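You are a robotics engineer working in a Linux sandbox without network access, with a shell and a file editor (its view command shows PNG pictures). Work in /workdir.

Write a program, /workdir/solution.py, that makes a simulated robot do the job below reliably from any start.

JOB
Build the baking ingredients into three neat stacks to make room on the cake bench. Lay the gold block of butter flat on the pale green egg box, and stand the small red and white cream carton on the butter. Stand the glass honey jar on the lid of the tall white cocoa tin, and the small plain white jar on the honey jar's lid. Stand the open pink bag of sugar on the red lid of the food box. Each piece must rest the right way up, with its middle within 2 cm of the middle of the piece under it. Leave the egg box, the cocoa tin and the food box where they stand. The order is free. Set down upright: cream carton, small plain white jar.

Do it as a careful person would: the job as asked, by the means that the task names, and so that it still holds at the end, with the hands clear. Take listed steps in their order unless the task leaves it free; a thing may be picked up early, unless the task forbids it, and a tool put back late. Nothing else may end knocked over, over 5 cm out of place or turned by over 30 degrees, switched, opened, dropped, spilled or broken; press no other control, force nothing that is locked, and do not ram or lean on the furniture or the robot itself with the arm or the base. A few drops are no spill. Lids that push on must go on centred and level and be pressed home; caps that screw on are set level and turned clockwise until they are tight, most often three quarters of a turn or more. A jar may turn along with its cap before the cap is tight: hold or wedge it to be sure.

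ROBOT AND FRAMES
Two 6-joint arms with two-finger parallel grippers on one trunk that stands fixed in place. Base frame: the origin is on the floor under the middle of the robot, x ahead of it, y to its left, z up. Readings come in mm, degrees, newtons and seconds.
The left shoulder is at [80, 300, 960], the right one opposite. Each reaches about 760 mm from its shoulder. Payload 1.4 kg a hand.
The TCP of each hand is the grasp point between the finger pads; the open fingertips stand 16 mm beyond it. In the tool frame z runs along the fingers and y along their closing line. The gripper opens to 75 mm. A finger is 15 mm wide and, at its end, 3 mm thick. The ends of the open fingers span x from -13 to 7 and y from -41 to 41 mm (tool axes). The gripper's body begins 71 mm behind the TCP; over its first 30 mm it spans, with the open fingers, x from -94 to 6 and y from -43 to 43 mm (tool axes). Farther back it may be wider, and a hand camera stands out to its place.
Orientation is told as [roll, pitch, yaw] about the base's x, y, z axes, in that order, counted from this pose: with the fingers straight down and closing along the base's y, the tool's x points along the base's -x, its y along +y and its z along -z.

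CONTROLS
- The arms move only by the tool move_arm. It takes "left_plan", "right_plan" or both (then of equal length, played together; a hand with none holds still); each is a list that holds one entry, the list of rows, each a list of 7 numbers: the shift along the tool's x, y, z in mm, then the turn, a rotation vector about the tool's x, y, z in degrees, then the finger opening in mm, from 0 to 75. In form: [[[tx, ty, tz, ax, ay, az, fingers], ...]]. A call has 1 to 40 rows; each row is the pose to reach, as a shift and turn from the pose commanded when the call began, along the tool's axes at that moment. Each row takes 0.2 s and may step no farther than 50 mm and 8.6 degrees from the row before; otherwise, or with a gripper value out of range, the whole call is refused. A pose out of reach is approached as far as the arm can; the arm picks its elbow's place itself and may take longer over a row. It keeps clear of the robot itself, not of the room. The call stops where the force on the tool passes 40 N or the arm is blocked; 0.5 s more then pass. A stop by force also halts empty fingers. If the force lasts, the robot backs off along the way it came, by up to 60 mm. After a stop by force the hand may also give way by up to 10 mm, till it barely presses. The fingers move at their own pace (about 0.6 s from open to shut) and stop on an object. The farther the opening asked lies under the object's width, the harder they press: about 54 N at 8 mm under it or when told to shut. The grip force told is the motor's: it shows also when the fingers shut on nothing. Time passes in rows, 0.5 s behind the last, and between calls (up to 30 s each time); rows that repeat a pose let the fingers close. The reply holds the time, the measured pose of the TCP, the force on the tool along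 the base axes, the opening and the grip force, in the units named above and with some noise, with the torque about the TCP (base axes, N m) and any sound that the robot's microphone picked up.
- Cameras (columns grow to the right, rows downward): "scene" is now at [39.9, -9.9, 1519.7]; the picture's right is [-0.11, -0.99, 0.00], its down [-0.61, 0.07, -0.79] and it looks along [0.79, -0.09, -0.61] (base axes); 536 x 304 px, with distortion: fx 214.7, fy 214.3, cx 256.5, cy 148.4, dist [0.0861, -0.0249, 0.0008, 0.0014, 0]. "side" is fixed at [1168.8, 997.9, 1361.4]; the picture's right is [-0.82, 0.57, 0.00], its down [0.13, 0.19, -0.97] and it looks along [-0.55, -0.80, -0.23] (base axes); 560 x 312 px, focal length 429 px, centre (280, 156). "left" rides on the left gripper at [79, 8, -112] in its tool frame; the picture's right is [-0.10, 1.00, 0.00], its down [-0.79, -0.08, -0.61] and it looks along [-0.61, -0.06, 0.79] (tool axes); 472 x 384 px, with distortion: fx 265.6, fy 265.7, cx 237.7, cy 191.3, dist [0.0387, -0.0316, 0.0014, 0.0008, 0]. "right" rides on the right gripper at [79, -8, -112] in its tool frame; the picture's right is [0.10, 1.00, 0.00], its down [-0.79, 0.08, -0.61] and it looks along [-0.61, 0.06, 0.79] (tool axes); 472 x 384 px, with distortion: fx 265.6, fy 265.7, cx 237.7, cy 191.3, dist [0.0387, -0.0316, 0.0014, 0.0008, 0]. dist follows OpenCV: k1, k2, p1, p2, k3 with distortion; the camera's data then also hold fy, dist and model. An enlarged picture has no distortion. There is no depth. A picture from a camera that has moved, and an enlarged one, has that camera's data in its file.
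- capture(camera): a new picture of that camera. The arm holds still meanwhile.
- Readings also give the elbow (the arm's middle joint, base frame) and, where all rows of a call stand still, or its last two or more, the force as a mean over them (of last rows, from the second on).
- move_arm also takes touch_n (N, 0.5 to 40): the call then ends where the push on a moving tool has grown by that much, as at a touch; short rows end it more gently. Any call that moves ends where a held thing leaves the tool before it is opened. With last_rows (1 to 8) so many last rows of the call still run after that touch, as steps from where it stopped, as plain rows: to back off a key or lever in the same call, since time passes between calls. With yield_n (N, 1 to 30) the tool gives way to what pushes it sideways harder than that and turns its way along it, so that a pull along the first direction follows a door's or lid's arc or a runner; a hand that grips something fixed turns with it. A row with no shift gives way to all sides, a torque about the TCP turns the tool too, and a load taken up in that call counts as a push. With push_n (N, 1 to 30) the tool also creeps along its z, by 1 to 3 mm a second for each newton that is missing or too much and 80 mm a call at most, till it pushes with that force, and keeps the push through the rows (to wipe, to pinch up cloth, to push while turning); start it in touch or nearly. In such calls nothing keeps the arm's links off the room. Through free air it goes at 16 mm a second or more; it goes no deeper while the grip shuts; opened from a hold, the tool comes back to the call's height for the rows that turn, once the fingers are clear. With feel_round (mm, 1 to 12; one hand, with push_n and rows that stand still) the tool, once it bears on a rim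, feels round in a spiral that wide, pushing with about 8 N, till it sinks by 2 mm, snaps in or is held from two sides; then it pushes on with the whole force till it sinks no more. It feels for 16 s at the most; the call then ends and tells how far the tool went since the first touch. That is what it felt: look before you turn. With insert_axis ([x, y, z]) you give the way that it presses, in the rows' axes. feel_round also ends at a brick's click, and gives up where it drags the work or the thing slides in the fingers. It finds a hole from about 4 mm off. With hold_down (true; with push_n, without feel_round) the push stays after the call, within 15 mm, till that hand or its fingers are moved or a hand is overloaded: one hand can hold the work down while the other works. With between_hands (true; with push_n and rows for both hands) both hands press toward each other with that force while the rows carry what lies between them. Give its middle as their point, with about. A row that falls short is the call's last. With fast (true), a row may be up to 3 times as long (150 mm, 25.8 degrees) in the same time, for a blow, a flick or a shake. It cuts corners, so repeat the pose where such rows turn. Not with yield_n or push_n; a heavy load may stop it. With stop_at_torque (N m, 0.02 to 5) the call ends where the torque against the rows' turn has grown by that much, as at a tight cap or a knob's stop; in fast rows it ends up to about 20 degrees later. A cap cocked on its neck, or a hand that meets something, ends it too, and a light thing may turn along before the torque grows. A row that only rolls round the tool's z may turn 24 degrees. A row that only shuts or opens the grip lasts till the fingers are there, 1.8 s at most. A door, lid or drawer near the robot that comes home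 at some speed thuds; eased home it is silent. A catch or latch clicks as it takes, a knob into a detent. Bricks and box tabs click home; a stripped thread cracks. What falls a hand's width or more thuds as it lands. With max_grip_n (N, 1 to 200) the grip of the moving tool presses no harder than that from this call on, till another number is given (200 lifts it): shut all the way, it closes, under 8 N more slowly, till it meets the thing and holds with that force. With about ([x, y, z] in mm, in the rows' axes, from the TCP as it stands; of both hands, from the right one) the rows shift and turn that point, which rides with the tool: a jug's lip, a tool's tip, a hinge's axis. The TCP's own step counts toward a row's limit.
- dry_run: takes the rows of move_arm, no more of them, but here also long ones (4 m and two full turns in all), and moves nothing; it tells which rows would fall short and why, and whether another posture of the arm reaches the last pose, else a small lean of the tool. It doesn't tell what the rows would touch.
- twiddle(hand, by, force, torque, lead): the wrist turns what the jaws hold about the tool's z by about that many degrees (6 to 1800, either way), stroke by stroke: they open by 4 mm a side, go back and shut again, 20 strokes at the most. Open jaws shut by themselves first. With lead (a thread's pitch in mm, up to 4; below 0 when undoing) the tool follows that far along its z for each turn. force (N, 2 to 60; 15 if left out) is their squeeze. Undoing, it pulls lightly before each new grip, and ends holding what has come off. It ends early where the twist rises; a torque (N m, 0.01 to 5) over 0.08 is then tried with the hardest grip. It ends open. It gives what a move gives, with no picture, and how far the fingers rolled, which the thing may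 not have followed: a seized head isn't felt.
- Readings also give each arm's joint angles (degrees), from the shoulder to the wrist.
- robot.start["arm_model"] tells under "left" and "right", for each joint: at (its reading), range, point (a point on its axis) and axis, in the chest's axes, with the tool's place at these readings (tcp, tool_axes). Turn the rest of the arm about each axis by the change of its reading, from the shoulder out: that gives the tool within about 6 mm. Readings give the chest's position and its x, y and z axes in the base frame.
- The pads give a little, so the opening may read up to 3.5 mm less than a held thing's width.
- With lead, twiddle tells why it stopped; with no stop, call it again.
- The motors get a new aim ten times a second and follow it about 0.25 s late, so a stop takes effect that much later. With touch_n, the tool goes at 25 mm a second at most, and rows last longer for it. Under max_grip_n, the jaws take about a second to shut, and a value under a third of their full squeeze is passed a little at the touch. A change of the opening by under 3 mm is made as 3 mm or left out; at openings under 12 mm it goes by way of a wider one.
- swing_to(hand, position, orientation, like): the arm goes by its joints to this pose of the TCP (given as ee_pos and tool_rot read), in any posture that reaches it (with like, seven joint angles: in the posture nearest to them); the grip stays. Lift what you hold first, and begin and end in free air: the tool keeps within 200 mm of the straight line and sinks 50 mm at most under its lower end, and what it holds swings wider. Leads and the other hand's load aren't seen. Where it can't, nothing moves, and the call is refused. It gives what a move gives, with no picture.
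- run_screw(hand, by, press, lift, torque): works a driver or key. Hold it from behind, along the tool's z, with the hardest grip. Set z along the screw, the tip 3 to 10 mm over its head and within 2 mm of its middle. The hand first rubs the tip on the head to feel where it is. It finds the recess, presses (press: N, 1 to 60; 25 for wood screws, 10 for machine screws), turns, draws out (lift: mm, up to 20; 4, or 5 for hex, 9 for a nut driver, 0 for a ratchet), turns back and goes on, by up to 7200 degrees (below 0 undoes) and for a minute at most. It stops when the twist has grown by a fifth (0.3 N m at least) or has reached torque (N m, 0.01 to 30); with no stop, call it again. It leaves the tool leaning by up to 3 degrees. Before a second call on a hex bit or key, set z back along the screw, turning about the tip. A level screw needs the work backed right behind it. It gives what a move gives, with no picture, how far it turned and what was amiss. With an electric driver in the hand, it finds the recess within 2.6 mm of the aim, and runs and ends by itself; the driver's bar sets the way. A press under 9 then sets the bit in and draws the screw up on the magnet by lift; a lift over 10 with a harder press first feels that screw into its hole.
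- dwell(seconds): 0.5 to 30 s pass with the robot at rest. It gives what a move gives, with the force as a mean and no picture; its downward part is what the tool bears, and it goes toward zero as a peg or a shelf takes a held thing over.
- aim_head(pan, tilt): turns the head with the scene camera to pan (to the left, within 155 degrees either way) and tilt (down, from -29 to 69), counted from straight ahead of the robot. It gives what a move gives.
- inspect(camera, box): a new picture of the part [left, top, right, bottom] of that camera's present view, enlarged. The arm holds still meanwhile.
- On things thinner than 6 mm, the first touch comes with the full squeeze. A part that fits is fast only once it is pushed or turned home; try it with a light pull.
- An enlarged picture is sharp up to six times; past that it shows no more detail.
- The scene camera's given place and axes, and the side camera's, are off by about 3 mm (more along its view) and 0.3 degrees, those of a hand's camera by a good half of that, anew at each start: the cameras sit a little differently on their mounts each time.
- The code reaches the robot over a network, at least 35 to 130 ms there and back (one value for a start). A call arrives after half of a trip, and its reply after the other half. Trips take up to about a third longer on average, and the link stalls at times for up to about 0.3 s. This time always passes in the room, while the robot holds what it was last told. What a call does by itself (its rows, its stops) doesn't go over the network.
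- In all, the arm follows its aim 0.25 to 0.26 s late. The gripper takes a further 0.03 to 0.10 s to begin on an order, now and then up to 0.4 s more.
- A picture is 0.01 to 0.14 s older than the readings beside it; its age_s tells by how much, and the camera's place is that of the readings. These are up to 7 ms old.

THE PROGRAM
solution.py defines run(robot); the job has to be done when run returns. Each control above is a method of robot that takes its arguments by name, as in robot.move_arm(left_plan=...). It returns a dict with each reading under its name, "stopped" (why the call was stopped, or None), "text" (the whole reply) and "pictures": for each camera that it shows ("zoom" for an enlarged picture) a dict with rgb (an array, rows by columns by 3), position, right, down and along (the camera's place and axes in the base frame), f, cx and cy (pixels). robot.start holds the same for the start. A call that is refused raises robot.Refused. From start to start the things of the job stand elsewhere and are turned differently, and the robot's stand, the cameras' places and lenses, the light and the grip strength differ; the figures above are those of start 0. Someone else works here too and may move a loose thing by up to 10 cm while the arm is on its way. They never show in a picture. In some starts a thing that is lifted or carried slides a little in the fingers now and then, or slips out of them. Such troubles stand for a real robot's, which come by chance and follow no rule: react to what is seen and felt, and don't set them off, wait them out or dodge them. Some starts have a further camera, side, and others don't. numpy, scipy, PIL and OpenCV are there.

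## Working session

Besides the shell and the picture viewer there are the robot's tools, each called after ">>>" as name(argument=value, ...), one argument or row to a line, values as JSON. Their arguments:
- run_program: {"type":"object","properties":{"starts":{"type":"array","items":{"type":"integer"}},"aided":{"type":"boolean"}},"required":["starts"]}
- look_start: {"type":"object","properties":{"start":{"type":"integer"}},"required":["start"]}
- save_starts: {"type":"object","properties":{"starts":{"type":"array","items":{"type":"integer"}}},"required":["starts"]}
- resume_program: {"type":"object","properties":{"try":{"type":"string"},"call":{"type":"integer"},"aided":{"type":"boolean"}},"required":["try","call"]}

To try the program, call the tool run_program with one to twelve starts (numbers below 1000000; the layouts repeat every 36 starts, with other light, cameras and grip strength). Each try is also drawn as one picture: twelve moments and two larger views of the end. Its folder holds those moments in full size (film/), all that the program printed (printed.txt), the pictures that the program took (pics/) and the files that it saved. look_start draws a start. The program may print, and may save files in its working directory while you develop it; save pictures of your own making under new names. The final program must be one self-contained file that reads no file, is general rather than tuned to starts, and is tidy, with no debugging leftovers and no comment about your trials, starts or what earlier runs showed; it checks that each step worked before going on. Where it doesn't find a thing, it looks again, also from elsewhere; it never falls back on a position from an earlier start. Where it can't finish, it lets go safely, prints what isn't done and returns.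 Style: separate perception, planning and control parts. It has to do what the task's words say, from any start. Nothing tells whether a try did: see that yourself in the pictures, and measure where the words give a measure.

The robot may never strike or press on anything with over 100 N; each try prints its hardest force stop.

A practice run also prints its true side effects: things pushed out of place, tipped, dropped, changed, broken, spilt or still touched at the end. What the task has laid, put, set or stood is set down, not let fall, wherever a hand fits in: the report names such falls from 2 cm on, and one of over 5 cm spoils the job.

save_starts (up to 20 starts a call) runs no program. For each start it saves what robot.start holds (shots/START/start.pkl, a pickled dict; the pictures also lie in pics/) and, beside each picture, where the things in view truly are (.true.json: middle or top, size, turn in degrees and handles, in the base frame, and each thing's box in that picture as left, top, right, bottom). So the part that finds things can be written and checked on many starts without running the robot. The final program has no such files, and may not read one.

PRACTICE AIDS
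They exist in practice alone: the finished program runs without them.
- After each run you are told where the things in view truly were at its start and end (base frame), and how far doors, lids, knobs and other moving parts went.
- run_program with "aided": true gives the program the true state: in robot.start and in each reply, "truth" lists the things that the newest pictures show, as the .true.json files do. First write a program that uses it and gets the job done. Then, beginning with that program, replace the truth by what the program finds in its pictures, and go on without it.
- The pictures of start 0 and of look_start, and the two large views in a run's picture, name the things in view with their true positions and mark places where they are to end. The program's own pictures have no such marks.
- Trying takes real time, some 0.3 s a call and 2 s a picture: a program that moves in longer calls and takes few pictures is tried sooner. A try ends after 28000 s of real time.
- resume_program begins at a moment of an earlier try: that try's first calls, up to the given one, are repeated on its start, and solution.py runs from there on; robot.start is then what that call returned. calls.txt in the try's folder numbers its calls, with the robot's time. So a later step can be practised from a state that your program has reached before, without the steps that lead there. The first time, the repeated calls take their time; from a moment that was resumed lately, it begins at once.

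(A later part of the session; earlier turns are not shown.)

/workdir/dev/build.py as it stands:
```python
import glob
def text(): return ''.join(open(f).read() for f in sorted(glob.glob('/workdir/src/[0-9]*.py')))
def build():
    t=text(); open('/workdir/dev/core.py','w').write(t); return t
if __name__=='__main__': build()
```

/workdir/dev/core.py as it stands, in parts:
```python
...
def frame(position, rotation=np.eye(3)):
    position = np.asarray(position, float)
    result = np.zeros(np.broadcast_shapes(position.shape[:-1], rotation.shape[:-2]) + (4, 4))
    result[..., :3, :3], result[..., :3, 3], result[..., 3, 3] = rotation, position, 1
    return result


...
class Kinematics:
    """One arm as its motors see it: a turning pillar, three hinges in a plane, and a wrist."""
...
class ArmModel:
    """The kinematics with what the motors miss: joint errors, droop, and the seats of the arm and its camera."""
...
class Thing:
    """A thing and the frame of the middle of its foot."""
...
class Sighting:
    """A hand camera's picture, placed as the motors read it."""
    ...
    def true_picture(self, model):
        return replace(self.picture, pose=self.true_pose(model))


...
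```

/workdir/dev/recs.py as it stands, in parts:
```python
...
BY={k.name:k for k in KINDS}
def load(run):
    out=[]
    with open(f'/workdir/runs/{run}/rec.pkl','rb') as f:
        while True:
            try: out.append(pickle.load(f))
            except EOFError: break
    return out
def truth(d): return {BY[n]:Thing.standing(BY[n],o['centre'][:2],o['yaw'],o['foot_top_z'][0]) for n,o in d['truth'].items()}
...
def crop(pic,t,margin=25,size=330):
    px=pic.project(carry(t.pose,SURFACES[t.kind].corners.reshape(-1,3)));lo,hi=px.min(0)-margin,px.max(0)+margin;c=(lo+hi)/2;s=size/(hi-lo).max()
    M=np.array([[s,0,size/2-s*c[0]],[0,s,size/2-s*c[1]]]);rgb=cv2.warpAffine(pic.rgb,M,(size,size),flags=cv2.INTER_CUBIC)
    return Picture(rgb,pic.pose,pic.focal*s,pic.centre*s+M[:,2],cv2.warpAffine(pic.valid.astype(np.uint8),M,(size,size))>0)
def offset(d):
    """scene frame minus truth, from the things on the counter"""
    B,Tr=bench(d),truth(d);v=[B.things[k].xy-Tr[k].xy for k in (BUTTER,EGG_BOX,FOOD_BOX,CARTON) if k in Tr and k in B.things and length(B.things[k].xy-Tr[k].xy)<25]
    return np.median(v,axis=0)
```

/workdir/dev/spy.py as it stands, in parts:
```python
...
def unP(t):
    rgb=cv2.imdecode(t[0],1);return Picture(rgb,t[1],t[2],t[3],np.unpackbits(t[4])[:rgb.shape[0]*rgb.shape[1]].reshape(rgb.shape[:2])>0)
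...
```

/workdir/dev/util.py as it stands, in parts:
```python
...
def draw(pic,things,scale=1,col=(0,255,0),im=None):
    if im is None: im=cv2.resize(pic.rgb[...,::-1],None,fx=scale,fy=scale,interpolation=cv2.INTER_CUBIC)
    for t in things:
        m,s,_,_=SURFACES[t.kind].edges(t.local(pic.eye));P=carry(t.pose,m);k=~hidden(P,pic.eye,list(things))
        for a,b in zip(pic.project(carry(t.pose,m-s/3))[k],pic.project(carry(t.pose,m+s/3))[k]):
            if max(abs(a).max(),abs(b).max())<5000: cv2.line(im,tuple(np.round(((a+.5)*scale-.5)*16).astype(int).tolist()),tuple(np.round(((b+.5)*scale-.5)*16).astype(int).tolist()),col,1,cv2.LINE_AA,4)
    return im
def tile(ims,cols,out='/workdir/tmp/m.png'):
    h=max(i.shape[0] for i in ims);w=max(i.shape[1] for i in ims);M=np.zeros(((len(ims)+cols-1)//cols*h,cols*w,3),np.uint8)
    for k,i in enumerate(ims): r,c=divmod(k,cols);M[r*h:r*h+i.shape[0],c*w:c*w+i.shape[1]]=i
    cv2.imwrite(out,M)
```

```bash
cd /workdir; cat src/70_control.py dev/spy.py dev/recs.py dev/ed.py
```

```text
# ======================================================================================
# Control
# ======================================================================================

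FREE, LADEN, CAREFUL = 42.0, 24.0, 10.0  # paces, mm a row
MOST_ROWS = 40


@dataclass(frozen=True, eq=False)
class Leg:
    """A stance to go to, the pace, and whether the arm is to bear its load there."""

    stance: np.ndarray
    pace: float
    bears: bool = False


def landing(stance):
    """The legs that bring a load down to rest and take its weight off the arm."""
    return [Leg(shifted(stance, up=-3), CAREFUL, bears) for bears in (True, False)]


def pose_gap(wanted, found):
    """Shift and turn from one pose to another, along the base's axes."""
    return six_of(frame(wanted[:3, 3] - found[:3, 3], wanted[:3, :3] @ found[:3, :3].T))


def small_steps(poses):
    """The poses after the first, with more put between them where a step is too long for a row."""
    result = []
    for before, after in zip(poses, poses[1:]):
        step = six_of(np.linalg.inv(before) @ after)
        count = int(max(length(step[:3]) / 48, length(step[3:]) / 8.3)) + 1
        result += [before @ nudge(step * i / count) for i in range(1, count + 1)]
    return np.array(result)


class Hand:
    """Drives one soft arm to true stances: each joint is commanded ahead by what friction and the load take."""

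    GIVE = np.degrees(1e-3) / np.array([80, 80, 80, 10.5, 10, 10])  # degrees for each N mm
    FRICTION = np.array([0.55, 0.5, 0.55, 0.75, 0.45, 0.55])        # degrees, till better is learnt
    LOAD_FRICTION = np.array([0, 0.13, 0.15, 0.04, 0.04, 0])        # shares of the sag
    SURPLUS = 0.08     # a load is carried a little high, so that it lands as the arm lets go of its weight

    def __init__(self, robot, side):
        start = robot.start
        chest = frame(start["chest position"], np.array(start["chest axes"]).T)
        self.robot, self.side = robot, side
        self.kinematics = Kinematics(start["arm_model"][side], chest)
        self.model = ArmModel(self.kinematics)
        self.joints, self.play = self.kinematics.at, np.zeros(6)
        self._read(start)
        self.command = self.read_pose
        self.stance, self.bears = np.r_[self.read_pose[:3, 3], 0, 0, 0], False
        self.friction, self.bias = self.FRICTION, np.zeros(6)
        self.fingers, self.load, self.held_width = WIDE_OPEN, None, 0.0

    def _read(self, reply):
        rotation = Rotation.from_euler("xyz", reply[f"{self.side}_tool_rot"], degrees=True).as_matrix()
        self.read_pose = frame(reply[f"{self.side}_ee_pos"], rotation @ FINGERS_DOWN)
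        joints = self.kinematics.inverse(self.read_pose)[0]
        self.play = np.clip(self.play + self.joints - joints, -ArmModel.PLAY, ArmModel.PLAY)
        self.joints = joints
        self.opening = reply[f"{self.side}_opening"]

    @property
    def pose(self):
        """Where the tool truly is."""
        return self.model.correction(self.joints, self.play) @ self.read_pose

    @property
    def error(self):
        return pose_gap(stance_frames(self.stance), self.pose)

    def _sag(self, joints):
        if self.load is None:
            return np.zeros_like(joints)
        return self.load.kind.weight * self.GIVE * self.kinematics.levers(joints, self.load.middle)

    def sag_at(self, stance):
        """How far from its command the tool would hang with the load in the air."""
        joints = self.model.solve(stance_frames(stance))[0]
        sag = self._sag(joints)
        lead = sag * (1 + self.LOAD_FRICTION) + np.sign(sag) * self.friction
        return length(pose_gap(*self.kinematics.forward(np.array([joints, joints + lead])))[:3])

    def _path(self, legs):
        """A stance and the share of the load borne for each row, easing in and out of every leg."""
        knots = np.array([[*knot.stance, knot.bears] for knot in (self, *legs)], float)
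        weight = 0 if self.load is None else self.load.kind.weight
        rows = np.maximum(1.5 * stance_distance(knots[:-1, :6], knots[1:, :6]) / [leg.pace for leg in legs],
                          np.abs(np.diff(knots[:, 6])) * (2 + 0.7 * weight))
        if self.load is not None:
            rows *= min(1, (MOST_ROWS - 2 - len(legs)) / (rows.sum() + 1))
        path = []
        for start, end, count in zip(knots, knots[1:], rows.astype(int) + 1):
            share = np.arange(1, count + 1)[:, None] / count
            path += list(start + (end - start) * share * share * (3 - 2 * share))
        path = np.array(path + path[-1:])
        return path[:, :6], path[:, 6:]

    def _trends(self, joints):
        """For each row, the way in which each joint has to slide, from -1 to 1."""
        steps = np.diff(joints, axis=0, prepend=[self.joints + self.play]) / 0.15
        return np.array(list(itertools.accumulate(steps, lambda trend, step: np.clip(trend + step, -1, 1),
                                                  initial=np.zeros(6)))[1:])

    def _commands(self, joints, sags, trends):
        leads = self.bias + (1 + self.SURPLUS) * sags + trends * (self.friction + self.LOAD_FRICTION * np.abs(sags))
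        return self.kinematics.forward(np.clip(joints + leads, *(self.kinematics.limits + [1, -1]).T))

    def _learn(self, wanted, trend):
        missing = (wanted - self.joints - self.play) * np.abs(trend)
        self.friction = np.clip(self.friction + 0.45 * missing * trend, 0.05, 1.7)
        self.bias = np.clip(self.bias + 0.3 * missing, -0.8, 0.8)

    def _play(self, poses, **options):
        """Send poses as rows; gives the reason if the robot stopped."""
        poses = small_steps([self.command, *poses])
        for first in range(0, len(poses), MOST_ROWS):
            part = poses[first:first + MOST_ROWS]
            rows = [[*row, self.fingers] for row in six_of(np.linalg.inv(self.command) @ part).round(3).tolist()]
            reply = self.robot.move_arm(**{f"{self.side}_plan": [rows]}, **options)
            self._read(reply)
            if reply["stopped"]:
                self.command = self.read_pose
                return reply["stopped"]
            self.command = part[-1]
        return ""

    def go(self, *legs):
        """Move along the legs; with a load, in a single call."""
        stances, shares = self._path(legs)
        joints = self.model.solve(stance_frames(stances))[0]
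        sags = shares * self._sag(joints)
        trends = self._trends(joints + self.SURPLUS * sags)
        stopped = self._play(self._commands(joints, sags, trends))
        self.stance, self.bears = stances[-1], legs[-1].bears
        if self.load is not None and ("left the tool" in stopped or abs(self.opening - self.held_width) > 3.5):
            name, self.load = self.load.kind.name, None
            self._catch_up(stances)
            raise Mishap(f"the {name} slipped out of the fingers")
        if stopped:
            self._catch_up(stances)
            raise Trouble(f"the {self.side} arm {stopped}")
        if self.load is None:
            self._learn(joints[-1], trends[-1])

    def _catch_up(self, stances):
        """Hold the tool where a move along these stances has left it."""
        self.stance = stances[np.argmin(length((stances[:, :3] - self.pose[:3, 3]) * [1, 1, 0.3]))]
        self.stay()
        self.bears = self.load is not None
        self.synchronise()

    def stay(self):
        """Take the place where the tool has got to as the one that is wanted."""
        self.stance = np.r_[self.pose[:3, 3], self.stance[3:]]

    def synchronise(self):
        """Command the wanted stance outright, so that later rows count from a known pose."""
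        joints = self.model.solve(stance_frames(self.stance))[0]
        command = self._commands(joints, self.bears * self._sag(joints), 0)
        angles = Rotation.from_matrix(command[:3, :3] @ FINGERS_DOWN).as_euler("xyz", degrees=True)
        try:
            reply = self.robot.swing_to(hand=self.side, position=command[:3, 3].tolist(), orientation=angles.tolist())
        except self.robot.Refused:
            return
        self._read(reply)
        self.command = command

    def settle(self, tolerance=1.5):
        """Take out what friction leaves; gives the distance that remains."""
        for _ in range(4):
            error = self.error
            if length(error[:3]) < tolerance and length(error[3:]) < 0.6 * tolerance:
                break
            self.go(Leg(self.stance, CAREFUL))
        return length(self.error[:3])

    def close_in(self, stance):
        """Go where the fingers may touch something, which must not be learnt as friction; gives the distance that remains."""
        learnt = self.friction, self.bias
        self.go(Leg(stance, CAREFUL))
        distance = self.settle(2.0)
        self.friction, self.bias = learnt
        return distance

    def _set_fingers(self, opening, **options):
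        self.fingers = opening
        self._play([self.command] * 4, **options)

    def grip(self, load, width):
        """Shut the fingers on a piece of this width."""
        self._set_fingers(0.0, max_grip_n=load.kind.squeeze)
        if not -8 < self.opening - width < 5:
            raise Trouble(f"the fingers did not close on the {load.kind.name}")
        self.load, self.held_width = load, self.opening

    def release(self):
        """Take the strain off the arm and open the fingers."""
        self.stay()
        self.go(Leg(self.stance, CAREFUL))
        self._set_fingers(WIDE_OPEN)
        self.load = None

    def wait(self):
        self._read(self.robot.dwell(seconds=0.5))
"""Dev-only logging round the program in core.py."""
import sys,pickle,time,json,traceback,warnings; sys.path.insert(0,'/workdir/dev')
import core
from core import *
from xlib import watchdog
warnings.simplefilter('ignore')
np.set_printoptions(linewidth=220,suppress=True,precision=1)
NAMES={'butter pack':BUTTER,'egg box':EGG_BOX,'light cream carton':CARTON,'honey jar':HONEY_JAR,'small jar':SMALL_JAR,'bag of sugar':SUGAR,'cocoa tin':COCOA_TIN,'food box':FOOD_BOX}
class Spy:
    def __init__(s,robot):
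        s.r=robot;s.start=robot.start;s.Refused=robot.Refused;s.truth={};s.t=0;s.n=0;s.last=robot.start;s.note(robot.start);s.rec=[]
    def note(s,r):
        s.t=r.get('time_s',s.t)
        if 'left_ee_pos' in r: s.last=r
        T={NAMES[o['name']]:o for o in r.get('truth') or [] if o['name'] in NAMES}
        for o in r.get('truth') or []:
            k,h=(FOOD_BOX,68) if o['name']=='lid' and o['size'][0]>160 else (SMALL_JAR,70) if o['name']=='jar lid' else (COCOA_TIN,129) if o['name']=='lid' and 80<o['size'][0]<95 else (None,0)
            if k and k not in T: z=o['foot_top_z'][1];T[k]=dict(o,centre=[*o['centre'][:2],z-h/2-2],foot_top_z=[z-h,z])
        for k,o in T.items():
            old=s.truth.get(k);s.truth[k]=o
            if old and (length(np.subtract(old['centre'],o['centre']))>2.5 or abs(old['tilt']-o['tilt'])>1):
                print(f'      truth {k.name}: {old["centre"]} -> {o["centre"]} foot {o["foot_top_z"][0]} yaw {o["yaw"]} tilt {o["tilt"]}')
    def __getattr__(s,name):
        f=getattr(s.r,name)
        def call(**kw):
            try: r=f(**kw)
            except s.Refused as e: print('      ! refused',name,e);raise
            s.n+=1;s.note(r)
            for k in r:
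                if 'reach' in k or 'sound' in k or 'heard' in k: print('      !',k,r[k])
            if r.get('stopped'): print('      ! stopped',r['stopped'])
            return r
        return call
def true_thing(spy,k):
    o=spy.truth.get(k)
    return o and Thing.standing(k,o['centre'][:2],o['yaw'],o['foot_top_z'][0])
def wrap_method(cls,name,before=None,after=None):
    f=getattr(cls,name)
    def g(*a,**kw):
        if before: before(*a,**kw)
        r=f(*a,**kw)
        if after: after(r,*a,**kw)
        return r
    setattr(cls,name,g)
def say(m): return m and f'{m.piece.kind.name}:{m.side} grip{m.grip} pick{m.pick[:4]} place{m.place[:4]} cost {m.cost:.1f}'+('' if m.goal.foot>915 else ' PARK')
P=lambda p:(cv2.imencode('.png',p.rgb)[1],p.pose,p.focal,p.centre,np.packbits(p.valid))
def unP(t):
    rgb=cv2.imdecode(t[0],1);return Picture(rgb,t[1],t[2],t[3],np.unpackbits(t[4])[:rgb.shape[0]*rgb.shape[1]].reshape(rgb.shape[:2])>0)
def run(robot,verbose=True,seconds=5000):
    sys.stdout=open('log.txt','w',buffering=1);watchdog(seconds);spy=Spy(robot);T=lambda:f'[{spy.t:6.1f} #{spy.n}]'
    def state(h): return f'{h.side[0]} at{h.pose[:3,3]} err{h.error} dq{(h.kinematics.inverse(h.command)[0]-h.joints)} gap {length(h.command[:3,3]-h.read_pose[:3,3]):.0f} {f"B{h.sag_at(h.stance):.0f}" if h.bears else ""} open {h.opening} f{np.array(spy.last[h.side+"_wrist_force"])}'
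    if verbose: wrap_method(Hand,'go',after=lambda r,h,*l:print(T(),'  go',len(l),l[-1].pace,state(h)))
    wrap_method(Hand,'settle',after=lambda r,h,*a:print(T(),f' settled {r:.1f} F',h.friction*10,'b',h.bias*10))
    wrap_method(Hand,'_set_fingers',after=lambda r,h,*a,**k:print(T(),' fingers',a,k,state(h),spy.last[h.side+'_grasp_force']))
    wrap_method(Planner,'next_move',after=lambda r,*a:print(T(),'MOVE',say(r)))
    wrap_method(Calibration,'add_all',after=lambda r,c,s:(print(T(),'CAL',len(c.fixes),c.errors[[0,1,2,3,4,5,12,13,14,15,16]]),record('cal',None,errors=c.errors,sight=[(P(x.picture),x.joints,x.play) for x in s])))
    def record(tag,L,**more):
        d=dict(tag=tag,n=spy.n,truth={k.name:o for k,o in spy.truth.items()},**more)
        if L: d.update(casts=dict(L.casts),edge=L.bench.edge,bench={k.name:t.pose for k,t in L.bench.things.items()},beliefs={k.name:b for k,b in L.beliefs.items()})
        pickle.dump(d,REC);REC.flush()
    REC=open('rec.pkl','wb')
    wrap_method(Lookout,'__init__',after=lambda r,L,*a:record('pano',L,pic=P(L.panorama),model=spy.start['arm_model'],chest=(spy.start['chest position'],spy.start['chest axes'])))
    wrap_method(Lookout,'scene_view',after=lambda r,L,*a:record('scene',L,pic=P(r.picture),why=sys._getframe(2).f_code.co_name,held=[(h.load.kind.name,h.pose@h.load.pose) for h in L.hands.values() if h.load is not None]))
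    wrap_method(Lookout,'hand_view',after=lambda r,L,h,s:record('hand',L,pic=P(r.picture),side=h.side,pose=h.pose,joints=s.joints,play=s.play,read=s.picture.pose))
    wrap_method(Lookout,'load_picture',after=lambda r,L,h:record('load',L,pic=P(r[0]),kind=r[1].kind.name,held=r[1].pose,side=h.side,pose=h.pose,bears=h.bears))
    def off(t):
        tt=true_thing(spy,t.kind);k=t.kind
        return f'{t.pose[:3,3]-tt.pose[:3,3]}'+(f'{wrap(t.yaw-tt.yaw,k.symmetry):.0f}d' if k.symmetry else '') if tt else f'@{t.pose[:3,3]}'
    F=[]
    wrap_method(Lookout,'_follow',after=lambda r,L,k,v,b:F.append(f'{k.name[:5]} {r[1]:.2f} {off(r[0])}'))
    def flush(tag): print(T(),tag,' | '.join(F));F.clear()
    wrap_method(Lookout,'search',before=lambda L,v:(F and flush('SURVEY'),setattr(L,'was',L.bench.missing)),after=lambda r,L,v:L.was and print(T(),'SEARCH',' | '.join(f'{k.name[:5]} {L.beliefs[k]:.2f} {off(L.bench.things[k])}' if k in L.bench.things else f'{k.name[:5]} LOST' for k in L.was)))
    Q=[];wrap_method(core,'fit_outline',after=lambda r,*a:Q.append(r[1]))
    wrap_method(Lookout,'look_closely',after=lambda r,L,h,k:(flush('REVIEW'),print(T(),'CLOSE',k.name,h.side,off(r),f'lat {(r.middle-L.bench.things[k].middle)@h.pose[:3,1]:.1f} edges {Q[-1]:.2f}')))
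    wrap_method(Lookout,'check_support',after=lambda r,*a:flush('SUPPORT'))
    def slid(r,b,a):
        tb=true_thing(spy,a[1].kind);print(T(),'SLIDE',a[1].kind.name,r,*(('true foot-held',round(tb.foot-a[1].foot,1),'tilt',spy.truth[tb.kind]['tilt']) if tb else ()))
    wrap_method(core,'slide_between',after=slid)
    if HOOK: HOOK(spy)
    try: core.run(spy)
    except Exception: traceback.print_exc(file=sys.stdout)
    print(T(),'END cpu',time.process_time())
HOOK=None
from util import *
import spy
BY={k.name:k for k in KINDS}
def load(run):
    out=[]
    with open(f'/workdir/runs/{run}/rec.pkl','rb') as f:
        while True:
            try: out.append(pickle.load(f))
            except EOFError: break
    return out
def truth(d): return {BY[n]:Thing.standing(BY[n],o['centre'][:2],o['yaw'],o['foot_top_z'][0]) for n,o in d['truth'].items()}
def bench(d): return Bench(d['edge'],{BY[n]:Thing(BY[n],p) for n,p in d['bench'].items()})
def view(d): return View(spy.unP(d['pic']),d['casts'].get(d.get('side','scene'),np.ones(3)))
def crop(pic,t,margin=25,size=330):
    px=pic.project(carry(t.pose,SURFACES[t.kind].corners.reshape(-1,3)));lo,hi=px.min(0)-margin,px.max(0)+margin;c=(lo+hi)/2;s=size/(hi-lo).max()
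    M=np.array([[s,0,size/2-s*c[0]],[0,s,size/2-s*c[1]]]);rgb=cv2.warpAffine(pic.rgb,M,(size,size),flags=cv2.INTER_CUBIC)
    return Picture(rgb,pic.pose,pic.focal*s,pic.centre*s+M[:,2],cv2.warpAffine(pic.valid.astype(np.uint8),M,(size,size))>0)
def offset(d):
    """scene frame minus truth, from the things on the counter"""
    B,Tr=bench(d),truth(d);v=[B.things[k].xy-Tr[k].xy for k in (BUTTER,EGG_BOX,FOOD_BOX,CARTON) if k in Tr and k in B.things and length(B.things[k].xy-Tr[k].xy)<25]
    return np.median(v,axis=0)
import os;os.chdir('/workdir')
def sub(path,old,new,count=1):
    t=open(path).read();assert old in t,(path,old);open(path,'w').write(t.replace(old,new) if count==0 else t.replace(old,new,count))
def between(path,a,b,new):
    t=open(path).read();i=t.index(a);j=t.index(b,i) if b else len(t);open(path,'w').write(t[:i]+new+t[j:])
G,T,PI,CO,OU,FI,CA,EY,PL,CT,JB=['src/'+n+'.py' for n in '10_geometry 20_things 30_pictures 40_colour 42_outline 44_find 50_calib 55_eyes 60_planning 70_control 80_job'.split()]
```

```bash
cd /workdir; cat dev/util.py; for s in 9 47 39 36; do echo == $s; grep -E "SEARCH|SURVEY|CAL|MOVE|Trying|Giving|Not done" runs/023_start$s/log.txt | head -12 | cut -c1-330; done; ls shots | tr '\n' ' '
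```

```text
import sys,pickle,time,json,glob,os; sys.path.insert(0,'/workdir/dev')
import build; build.build()
from core import *
np.set_printoptions(linewidth=200,suppress=True,precision=1)
NAMES={'butter pack':BUTTER,'egg box':EGG_BOX,'light cream carton':CARTON,'honey jar':HONEY_JAR,'small jar':SMALL_JAR,'bag of sugar':SUGAR,'cocoa tin':COCOA_TIN,'food box':FOOD_BOX}
def true_things(truth):
    out={}
    for o in truth:
        if o['name'] in NAMES:
            k=NAMES[o['name']];out[k]=Thing.standing(k,o['centre'][:2],o['yaw'],o['foot_top_z'][0])
        if o['name']=='lid' and o['size'][0]>160 and FOOD_BOX not in out: out[FOOD_BOX]=Thing.standing(FOOD_BOX,o['centre'][:2],o['yaw'])
        if o['name']=='jar lid' and SMALL_JAR not in out: out[SMALL_JAR]=Thing.standing(SMALL_JAR,o['centre'][:2],o['yaw'],o['foot_top_z'][1]-70)
    return out
def shot(n):
    st=pickle.load(open(f'/workdir/shots/{n}/start.pkl','rb'));tr=[]
    for c in('scene','side'):
        f=f'/workdir/shots/{n}/pics/000_{c}.true.json'
        if os.path.exists(f): tr+=json.load(open(f))['things']
    return st,true_things(tr)
def draw(pic,things,scale=1,col=(0,255,0),im=None):
    if im is None: im=cv2.resize(pic.rgb[...,::-1],None,fx=scale,fy=scale,interpolation=cv2.INTER_CUBIC)
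    for t in things:
        m,s,_,_=SURFACES[t.kind].edges(t.local(pic.eye));P=carry(t.pose,m);k=~hidden(P,pic.eye,list(things))
        for a,b in zip(pic.project(carry(t.pose,m-s/3))[k],pic.project(carry(t.pose,m+s/3))[k]):
            if max(abs(a).max(),abs(b).max())<5000: cv2.line(im,tuple(np.round(((a+.5)*scale-.5)*16).astype(int).tolist()),tuple(np.round(((b+.5)*scale-.5)*16).astype(int).tolist()),col,1,cv2.LINE_AA,4)
    return im
def tile(ims,cols,out='/workdir/tmp/m.png'):
    h=max(i.shape[0] for i in ims);w=max(i.shape[1] for i in ims);M=np.zeros(((len(ims)+cols-1)//cols*h,cols*w,3),np.uint8)
    for k,i in enumerate(ims): r,c=divmod(k,cols);M[r*h:r*h+i.shape[0],c*w:c*w+i.shape[1]]=i
    cv2.imwrite(out,M)
== 9
[  61.3 #43] CAL 9 [ 0.5  0.6  0.3 -1.6  1.3  4.1 -5.2  6.3 -0.6  0.  -0.1]
[ 119.5 #71] CAL 9 [ 0.6  0.7  0.2 -1.2  1.6 -1.9 -2.2  7.7 -2.1  0.1 -0.1]
[ 119.5 #82] SEARCH food  0.75 [-1.6  5.6  0. ]0d | egg b 0.31 [-1.4  4.4  0. ]0d | cream 0.31 [-1.1  3.7  0. ]-2d | bag o 0.26 [-1.4  4.5  0. ]-1d | butte 0.57 [-1.9  5.4  0. ]0d | cocoa 0.45 [-1.9  5.3  0. ] | honey 0.09 [112.5 -79.  128.5] | small 0.55 [-0.8  5.7  0. ]
[ 119.5 #82] MOVE bag of sugar:left grip[75. 18. 80.] pick[577.6 -41.3 985.   -0.6] place[ 692.    22.9 1053.   -24. ] cost 5.6
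Trying again: the honey jar has been moved.
[ 157.9 #99] SURVEY food  0.77 [-1.6  5.6  0. ]0d | egg b 0.31 [-1.4  4.4  0. ]0d | cream 0.29 [-1.1  3.7  0. ]-2d | bag o 0.24 [-1.4  4.5  0. ]-1d | butte 0.57 [-1.9  6.3  0. ]0d | honey 0.07 [121.5 -76.9 128.5] | food  0.77 [-1.6  5.6  0. ]0d | egg b 0.31 [-1.4  4.4  0. ]0d | cream 0.29 [-1.1  3.7  0. ]-2d | bag o 0.24 [-1.4  
[ 157.9 #99] MOVE bag of sugar:left grip[75. 18. 80.] pick[577.6 -41.3 985.   -0.6] place[ 692.    22.9 1053.   -24. ] cost 5.6
Trying again: the bag of sugar slipped out of the fingers.
[ 198.3 #126] SURVEY food  0.77 [-1.6  5.6  0. ]0d | egg b 0.31 [-1.4  4.4  0. ]0d | cream 0.29 [-1.1  3.7  0. ]-2d | bag o 0.25 [-1.6  4.1  0. ]-0d | butte 0.57 [-1.9  6.3  0. ]0d | honey 0.07 [121.5 -76.9 128.5] | small 0.46 [-0.8  5.7  0. ]
[ 198.3 #126] MOVE bag of sugar:right grip[75. 18. 85.] pick[572.4 -41.5 985.   -1.3] place[ 692.     8.3 1053.    24. ] cost 4.2
[ 242.3 #152] SURVEY egg b 0.31 [-1.4  4.4  0. ]0d | cream 0.28 [-1.1  3.7  0. ]-2d | bag o 0.28 [-1.7  3.5  0. ]-0d | butte 0.58 [-1.9  6.3  0. ]0d | honey 0.07 [121.5 -76.9 128.5] | small 0.47 [-0.8  5.7  0. ]
[ 242.3 #152] MOVE butter:left grip[26.  0. 80.] pick[528.1 148.3 936.    0.1] place[ 675.6  261.4 1006.    48. ] cost 4.9
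== 47
[  59.8 #40] CAL 9 [ 0.2  0.7  0.3  2.2  0.5  0.7 14.5 -3.2 -4.  -0.1 -0.2]
[ 116.6 #68] CAL 9 [ 0.2  0.5  0.5  3.5 -0.  -2.2 20.8 -3.  -4.4 -0.2 -0.1]
[ 116.6 #76] SEARCH food  0.87 [ 3.9 -0.9  0. ]0d | egg b 0.34 [ 2.4 -2.5  0. ]-1d | cream 0.60 [ 2.1 -1.9  0. ]2d | bag o 0.43 [ 3.1 -1.9  0. ]-0d | butte 0.45 [ 3.9 -0.4  0. ]0d | cocoa 0.41 [ 2.9 -1.1  0. ] | honey 0.10 [4.5 0.  0. ] | small 0.37 [ 3.  -1.5  0. ]
[ 116.6 #76] MOVE honey jar:right grip[50.  0. 70.] pick[ 552.5 -163.   960.    18. ] place[ 679.9 -338.1 1088.5   -6. ] cost 0.0
[ 171.3 #103] SURVEY food  0.87 [ 3.9 -0.9  0. ]0d | egg b 0.36 [ 2.4 -2.5  0. ]-1d | cream 0.55 [ 2.6 -2.4  0. ]0d | bag o 0.44 [ 3.1 -1.9  0. ]-0d | butte 0.45 [ 3.9 -0.4  0. ]0d | honey 0.16 [ 2.9 -1.6 -0.5] | small 0.36 [ 3.  -1.5  0. ]
[ 171.3 #103] MOVE bag of sugar:right grip[75.  0. 85.] pick[558.1 -50.9 985.   -0.4] place[ 713.9  -40.9 1053.    24. ] cost 1.2
[ 212.8 #129] SURVEY egg b 0.36 [ 2.4 -2.5  0. ]-1d | cream 0.56 [ 2.1 -2.4  0. ]1d | bag o 0.54 [ 2.4 -1.4  0. ]0d | butte 0.59 [ 3.9 -0.4  0. ]0d | honey 0.15 [ 2.9 -1.6 -0.5] | small 0.35 [ 3.  -1.5  0. ]
[ 212.8 #129] MOVE small jar:right grip[27.  0. 80.] pick[ 583.  -281.5  937.     0. ] place[ 679.9 -339.6 1163.5   -6. ] cost 3.2
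Trying again: the honey jar has been moved.
[ 260.9 #162] SURVEY honey 0.05 [ -34.  -138.5 -129. ] | egg b 0.37 [ 2.4 -2.5  0. ]-1d | cream 0.55 [ 2.6 -2.4  0. ]0d | bag o 0.53 [ 2.4 -1.4  0. ]0d | butte 0.59 [ 3.9 -0.4  0. ]0d | cocoa 0.19 [ 4.4 -1.1  0. ] | honey 0.15 [ 2.9 -1.4 -0.5] | small 0.36 [ 2.6 -1.   0. ]
[ 260.9 #162] MOVE small jar:right grip[27.  0. 80.] pick[ 582.6 -286.   937.     0. ] place[ 679.9 -339.4 1163.5   -6. ] cost 2.8
Trying again: the honey jar has been moved.
== 39
[  62.0 #46] CAL 8 [ 0.1  0.7 -0.4 -3.2  0.3  0.1 -7.2 -1.7 -3.1  0.1 -0.4]
[ 120.2 #74] CAL 9 [-0.   1.2 -0.2  3.8  0.8 -0.8 20.4 -1.  -6.6 -0.  -0.7]
[ 120.2 #88] SEARCH food  0.69 [ 8.6 -2.6  0. ]-0d | egg b LOST | cream 0.43 [ 5.3 -1.6  0. ]-4d | bag o 0.36 [ 5.7 -1.8  0. ]-1d | butte 0.52 [ 7. -1.  0.]0d | cocoa 0.28 [ 6. -3.  0.] | honey 0.34 [ 7.4 -2.6  0. ] | small 0.14 [ 4. -2.  0.]
Giving up: there is no clear way.
Not done: the bag of sugar does not stand on the middle of the food box.
Not done: the butter does not stand on the middle of the egg box.
Not done: the cream carton does not stand on the middle of the butter.
Not done: the honey jar does not stand on the middle of the cocoa tin.
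Not done: the small jar does not stand on the middle of the honey jar.
== 36
[  60.0 #42] CAL 9 [ 0.4  0.7 -0.3 -0.5  1.2 -0.7 -3.   0.7 -0.5 -0.1  0.2]
[ 117.9 #70] CAL 9 [ 0.3  1.1 -0.1  0.9  1.3 -1.8  2.2  4.9 -1.7  0.1 -0.1]
[ 117.9 #80] SEARCH food  0.57 [0.2 1.6 0. ]1d | egg b 0.29 [0.6 2.3 0. ]0d | cream 0.40 [-0.1  2.6  0. ]-1d | bag o 0.41 [-0.9  0.9  0. ]0d | butte 0.47 [-0.9  2.6  0. ]0d | cocoa 0.30 [-2.1  2.4  0. ] | honey 0.22 [0.8 0.7 0. ] | small 0.18 [-3.   2.4  0. ]
[ 117.9 #80] MOVE honey jar:right grip[50.  0. 75.] pick[ 541.8 -210.3  960.    12. ] place[ 674.9 -297.6 1088.5    0. ] cost 0.0
[ 176.6 #110] SURVEY food  0.66 [-0.2  1.6  0. ]0d | egg b 0.29 [-0.1  2.3  0. ]0d | cream 0.41 [-0.1  2.6  0. ]-1d | bag o 0.41 [-0.9  0.9  0. ]0d | butte 0.46 [-0.9  2.6  0. ]0d | honey 0.16 [ 4.8 -2.5 -0.5] | small 0.17 [-3.   2.4  0. ]
[ 176.6 #110] MOVE bag of sugar:right grip[75.  0. 85.] pick[525.1 -84.1 985.    0. ] place[ 709.8  -88.4 1053.    18. ] cost 0.9
[ 224.9 #144] SURVEY egg b 0.29 [-0.1  2.3  0. ]0d | cream 0.40 [-0.1  2.6  0. ]-1d | bag o 0.41 [-2.2  1.   0. ]0d | butte 0.46 [-0.9  3.   0. ]0d | honey 0.16 [ 5.  -2.3 -0.5] | small 0.19 [-3.   2.4  0. ]
[ 224.9 #144] MOVE small jar:right grip[27.  0. 80.] pick[ 577.  -327.6  937.    -6. ] place[ 679.  -299.3 1163.5    0. ] cost 6.5
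[ 268.1 #178] SURVEY egg b 0.30 [-0.1  2.3  0. ]0d | cream 0.41 [-0.1  2.6  0. ]-1d | bag o 0.41 [-2.2  1.   0. ]0d | butte 0.48 [-0.9  3.   0. ]0d | small 0.33 [-0.1  0.1 -2.5]
[ 268.1 #178] MOVE None
Not done: the butter does not stand on the middle of the egg box.
Not done: the cream carton does not stand on the middle of the butter.
0 1 10 11 12 13 14 15 16 17 18 19 2 20 21 22 23 3 4 5 6 7 8 9 
```

```bash
cd /workdir; export OMP_NUM_THREADS=1; ls runs/*/rec.pkl runs/*/wide.pkl 2>/dev/null | tr '\n' ' '; ls runs/019_start0 runs/020_start6 runs/022_start*| head -30; cat > dev/t1.py <<'E'
from recs import *
runs=sorted(os.path.basename(os.path.dirname(p)) for p in glob.glob('/workdir/runs/02[13]_*/rec.pkl'))
k=BY[sys.argv[1]]
ims=[]
for r in runs:
    D=load(r);S=[d for d in D if d['tag']=='scene']
    d=S[0];pic=spy.unP(d['pic']);T=truth(d)
    if k not in T: print(r,'no truth');continue
    c=crop(pic,T[k],margin=30,size=270);im=c.rgb[...,::-1].copy()
    cv2.putText(im,r[2:],(3,14),0,0.45,(0,0,255),1);ims.append(im)
tile(ims,6)
E
cd dev; timeout 200 python3 t1.py "honey jar"
```

```text
runs/010_start1/rec.pkl runs/010_start5/rec.pkl runs/010_start7/rec.pkl runs/011_start1/rec.pkl runs/011_start2/rec.pkl runs/011_start5/rec.pkl runs/011_start7/rec.pkl runs/019_start0/rec.pkl runs/019_start1/rec.pkl runs/019_start2/rec.pkl runs/019_start3/rec.pkl runs/019_start4/rec.pkl runs/019_start5/rec.pkl runs/020_start10/rec.pkl runs/020_start11/rec.pkl runs/020_start6/rec.pkl runs/020_start7/rec.pkl runs/020_start8/rec.pkl runs/020_start9/rec.pkl runs/021_start12/rec.pkl runs/021_start13/rec.pkl runs/021_start15/rec.pkl runs/021_start16/rec.pkl runs/021_start18/rec.pkl runs/021_start20/rec.pkl runs/021_start22/rec.pkl runs/021_start23/rec.pkl runs/022_start13/rec.pkl runs/022_start13/wide.pkl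 runs/022_start16/rec.pkl runs/022_start16/wide.pkl runs/022_start20/rec.pkl runs/022_start20/wide.pkl runs/022_start22/rec.pkl runs/022_start22/wide.pkl runs/023_start16/rec.pkl runs/023_start18/rec.pkl runs/023_start36/rec.pkl runs/023_start37/rec.pkl runs/023_start38/rec.pkl runs/023_start39/rec.pkl runs/023_start42/rec.pkl runs/023_start47/rec.pkl runs/023_start5/rec.pkl runs/023_start9/rec.pkl runs/019_start0:
calls.txt
film
film.png
log.txt
moves.pkl
pics
printed.txt
rec.pkl
solution.py

runs/020_start6:
calls.txt
film
film.png
log.txt
moves.pkl
pics
printed.txt
rec.pkl
solution.py

runs/022_start13:
calls.txt
film
film.png
log.txt
pics
printed.txt
rec.pkl
```

View /workdir/tmp/m.png

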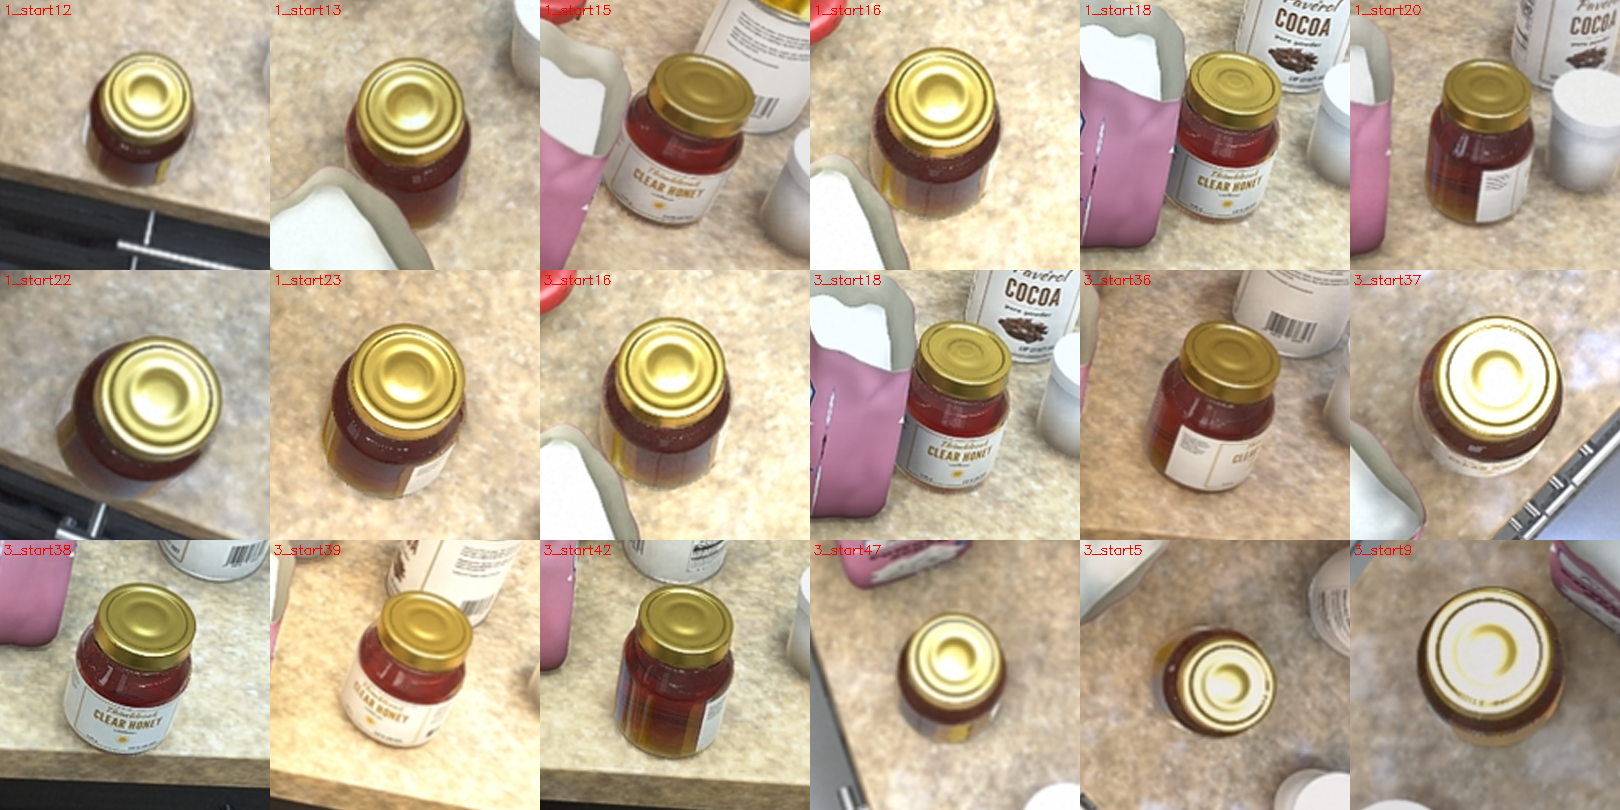

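```bash
cd /workdir/dev; export OMP_NUM_THREADS=1; timeout 200 python3 t1.py "egg box"
```

```text
(no output)
```

View /workdir/tmp/m.png

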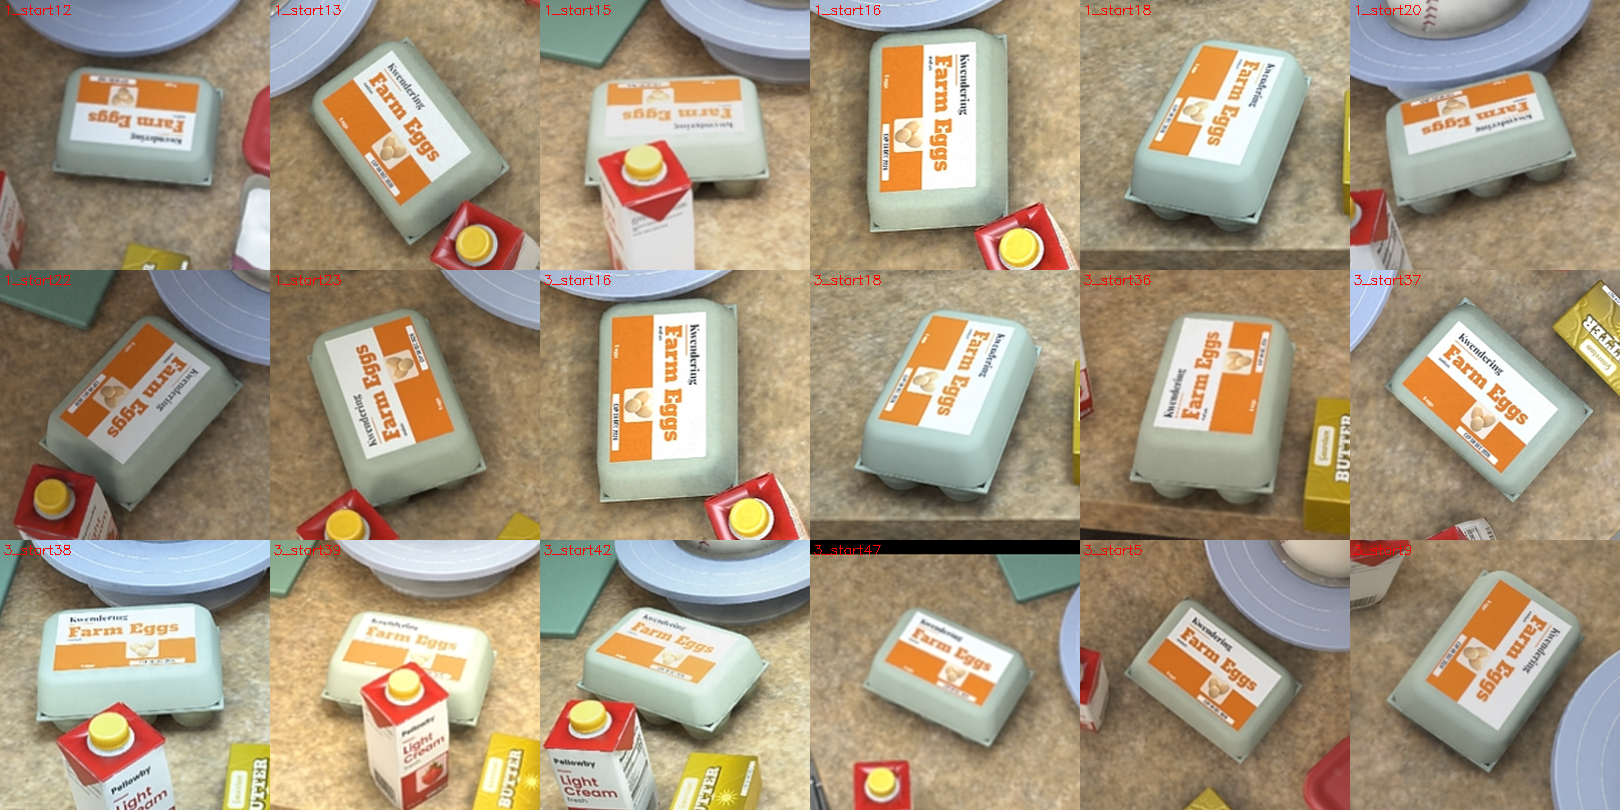

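```bash
cd /workdir/dev; export OMP_NUM_THREADS=1; cat >> recs.py <<'E'
def kin(D,side):
    p=D[0];chest=frame(p['chest'][0],np.array(p['chest'][1]).T);return Kinematics(p['model'][side],chest)
def tour(D):
    """true pictures of the calibration tours, by side"""
    out={}
    for d,side in zip([d for d in D if d['tag']=='cal'],('left','right')):
        m=ArmModel(kin(D,side),d['errors']);out[side]=[Sighting(spy.unP(p),j,pl).true_picture(m) for p,j,pl in d['sight']]
    return out
def shifted_truth(d):
    o=offset(d);return {k:Thing(k,frame([*o,0])@t.pose) for k,t in truth(d).items()}
E
cat > t2.py <<'E'
from recs import *
D=load(sys.argv[1]);d=[d for d in D if d['tag']=='scene'][1 if len([d for d in D if d['tag']=='scene'])>1 else 0]
T=shifted_truth(d)
ims=[]
for side,ps in tour(D).items():
    for p in ps:
        ims.append(cv2.resize(draw(p,list(T.values()))[:280],None,fx=.85,fy=.85,interpolation=cv2.INTER_AREA))
tile(ims,4)
E
timeout 200 python3 t2.py 023_start39
```

```text
(no output)
```

View /workdir/tmp/m.png

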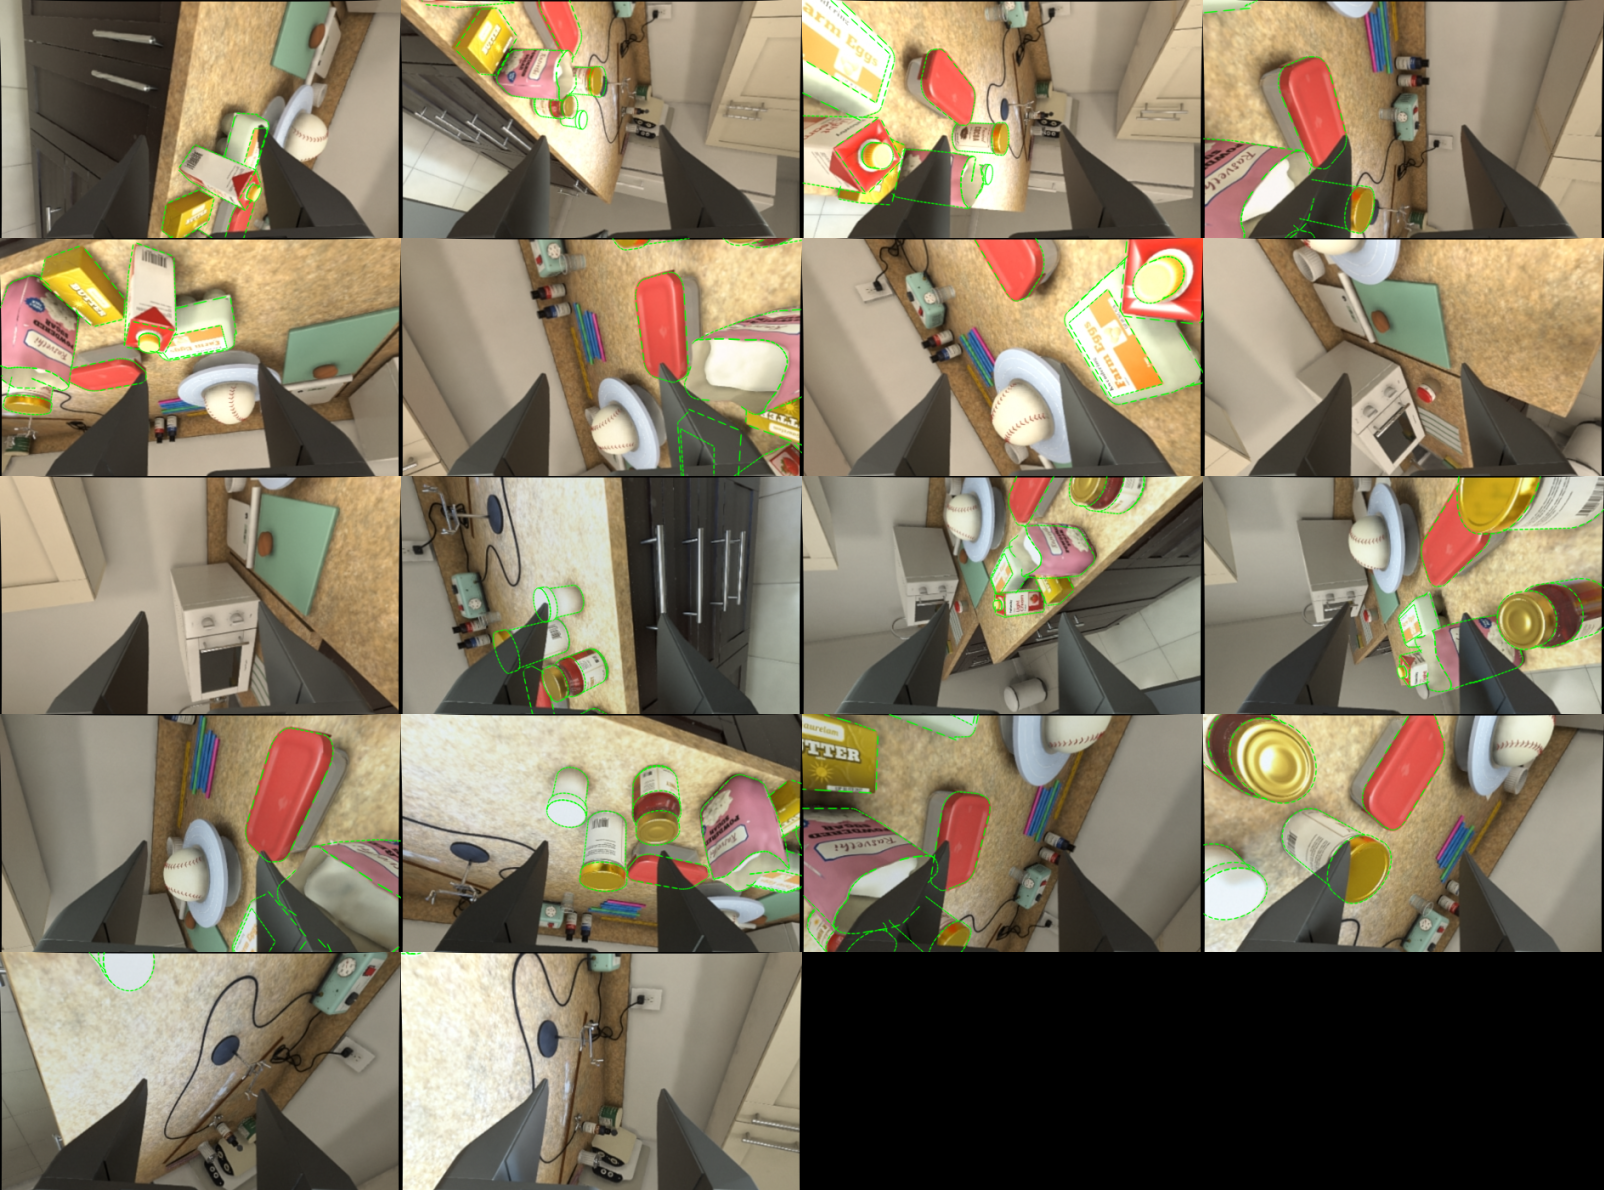

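```bash
cd /workdir; for d in runs/019_* runs/020_* runs/021_* runs/023_*; do echo "$d: $(grep -hE 'Trying|Giving' $d/log.txt $d/printed.txt | cut -c1-70 | tr '\n' ';' | cut -c1-300)"; done; grep -B8 -A3 "has been moved" runs/023_start{5,16,18,42,37,38}/log.txt | grep -E "truth|moved|MOVE" | cut -c1-200
```

```text
runs/019_start0: 
runs/019_start1: 
runs/019_start2: 
runs/019_start3: 
runs/019_start4: 
runs/019_start5: 
runs/020_start10: 
runs/020_start11: 
runs/020_start6: 
runs/020_start7: 
runs/020_start8: 
runs/020_start9: 
runs/021_start12: Trying again: the honey jar slipped out of the fingers.;
runs/021_start13: 
runs/021_start15: 
runs/021_start16: 
runs/021_start18: Trying again: the honey jar slipped out of the fingers.;Trying again: the small jar slid in the fingers.;
runs/021_start20: Trying again: the small jar slid in the fingers.;
runs/021_start22: Trying again: the small jar slid in the fingers.;
runs/021_start23: 
runs/023_start16: 
runs/023_start18: 
runs/023_start36: 
runs/023_start37: Trying again: the butter slid in the fingers.;Trying again: the butter has been moved.;
runs/023_start38: 
runs/023_start39: Giving up: there is no clear way.;
runs/023_start42: 
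runs/023_start47: Trying again: the honey jar has been moved.;Trying again: the honey jar has been moved.;Trying again: the honey jar has been moved.;Trying again: the honey jar has been moved.;Trying again: the honey jar has been moved.;Trying again: the honey jar has been moved.;Trying again: the honey jar has been
runs/023_start5: Trying again: the honey jar slipped out of the fingers.;
runs/023_start9: Trying again: the honey jar has been moved.;Trying again: the bag of sugar slipped out of the fingers.;Trying again: the cream carton slipped out of the fingers.;Trying again: the honey jar has been moved.;Trying again: the honey jar has been moved.;
runs/023_start37/log.txt-      truth cream carton: [454.0, 273.0, 1023.0] -> [538.0, 158.0, 1120.0] foot 1053.0 yaw -108.0 tilt 1
runs/023_start37/log.txt-      truth cream carton: [538.0, 158.0, 1120.0] -> [457.0, 273.0, 977.0] foot 909.0 yaw -109.0 tilt 2
runs/023_start37/log.txt:Trying again: the butter has been moved.
runs/023_start37/log.txt-[ 377.4 #239] MOVE cream carton:left grip[75.  0. 65.] pick[460.7 268.8 985.  -19.1] place[ 537.3  155.6 1094.5  -18. ] cost 0.4
```

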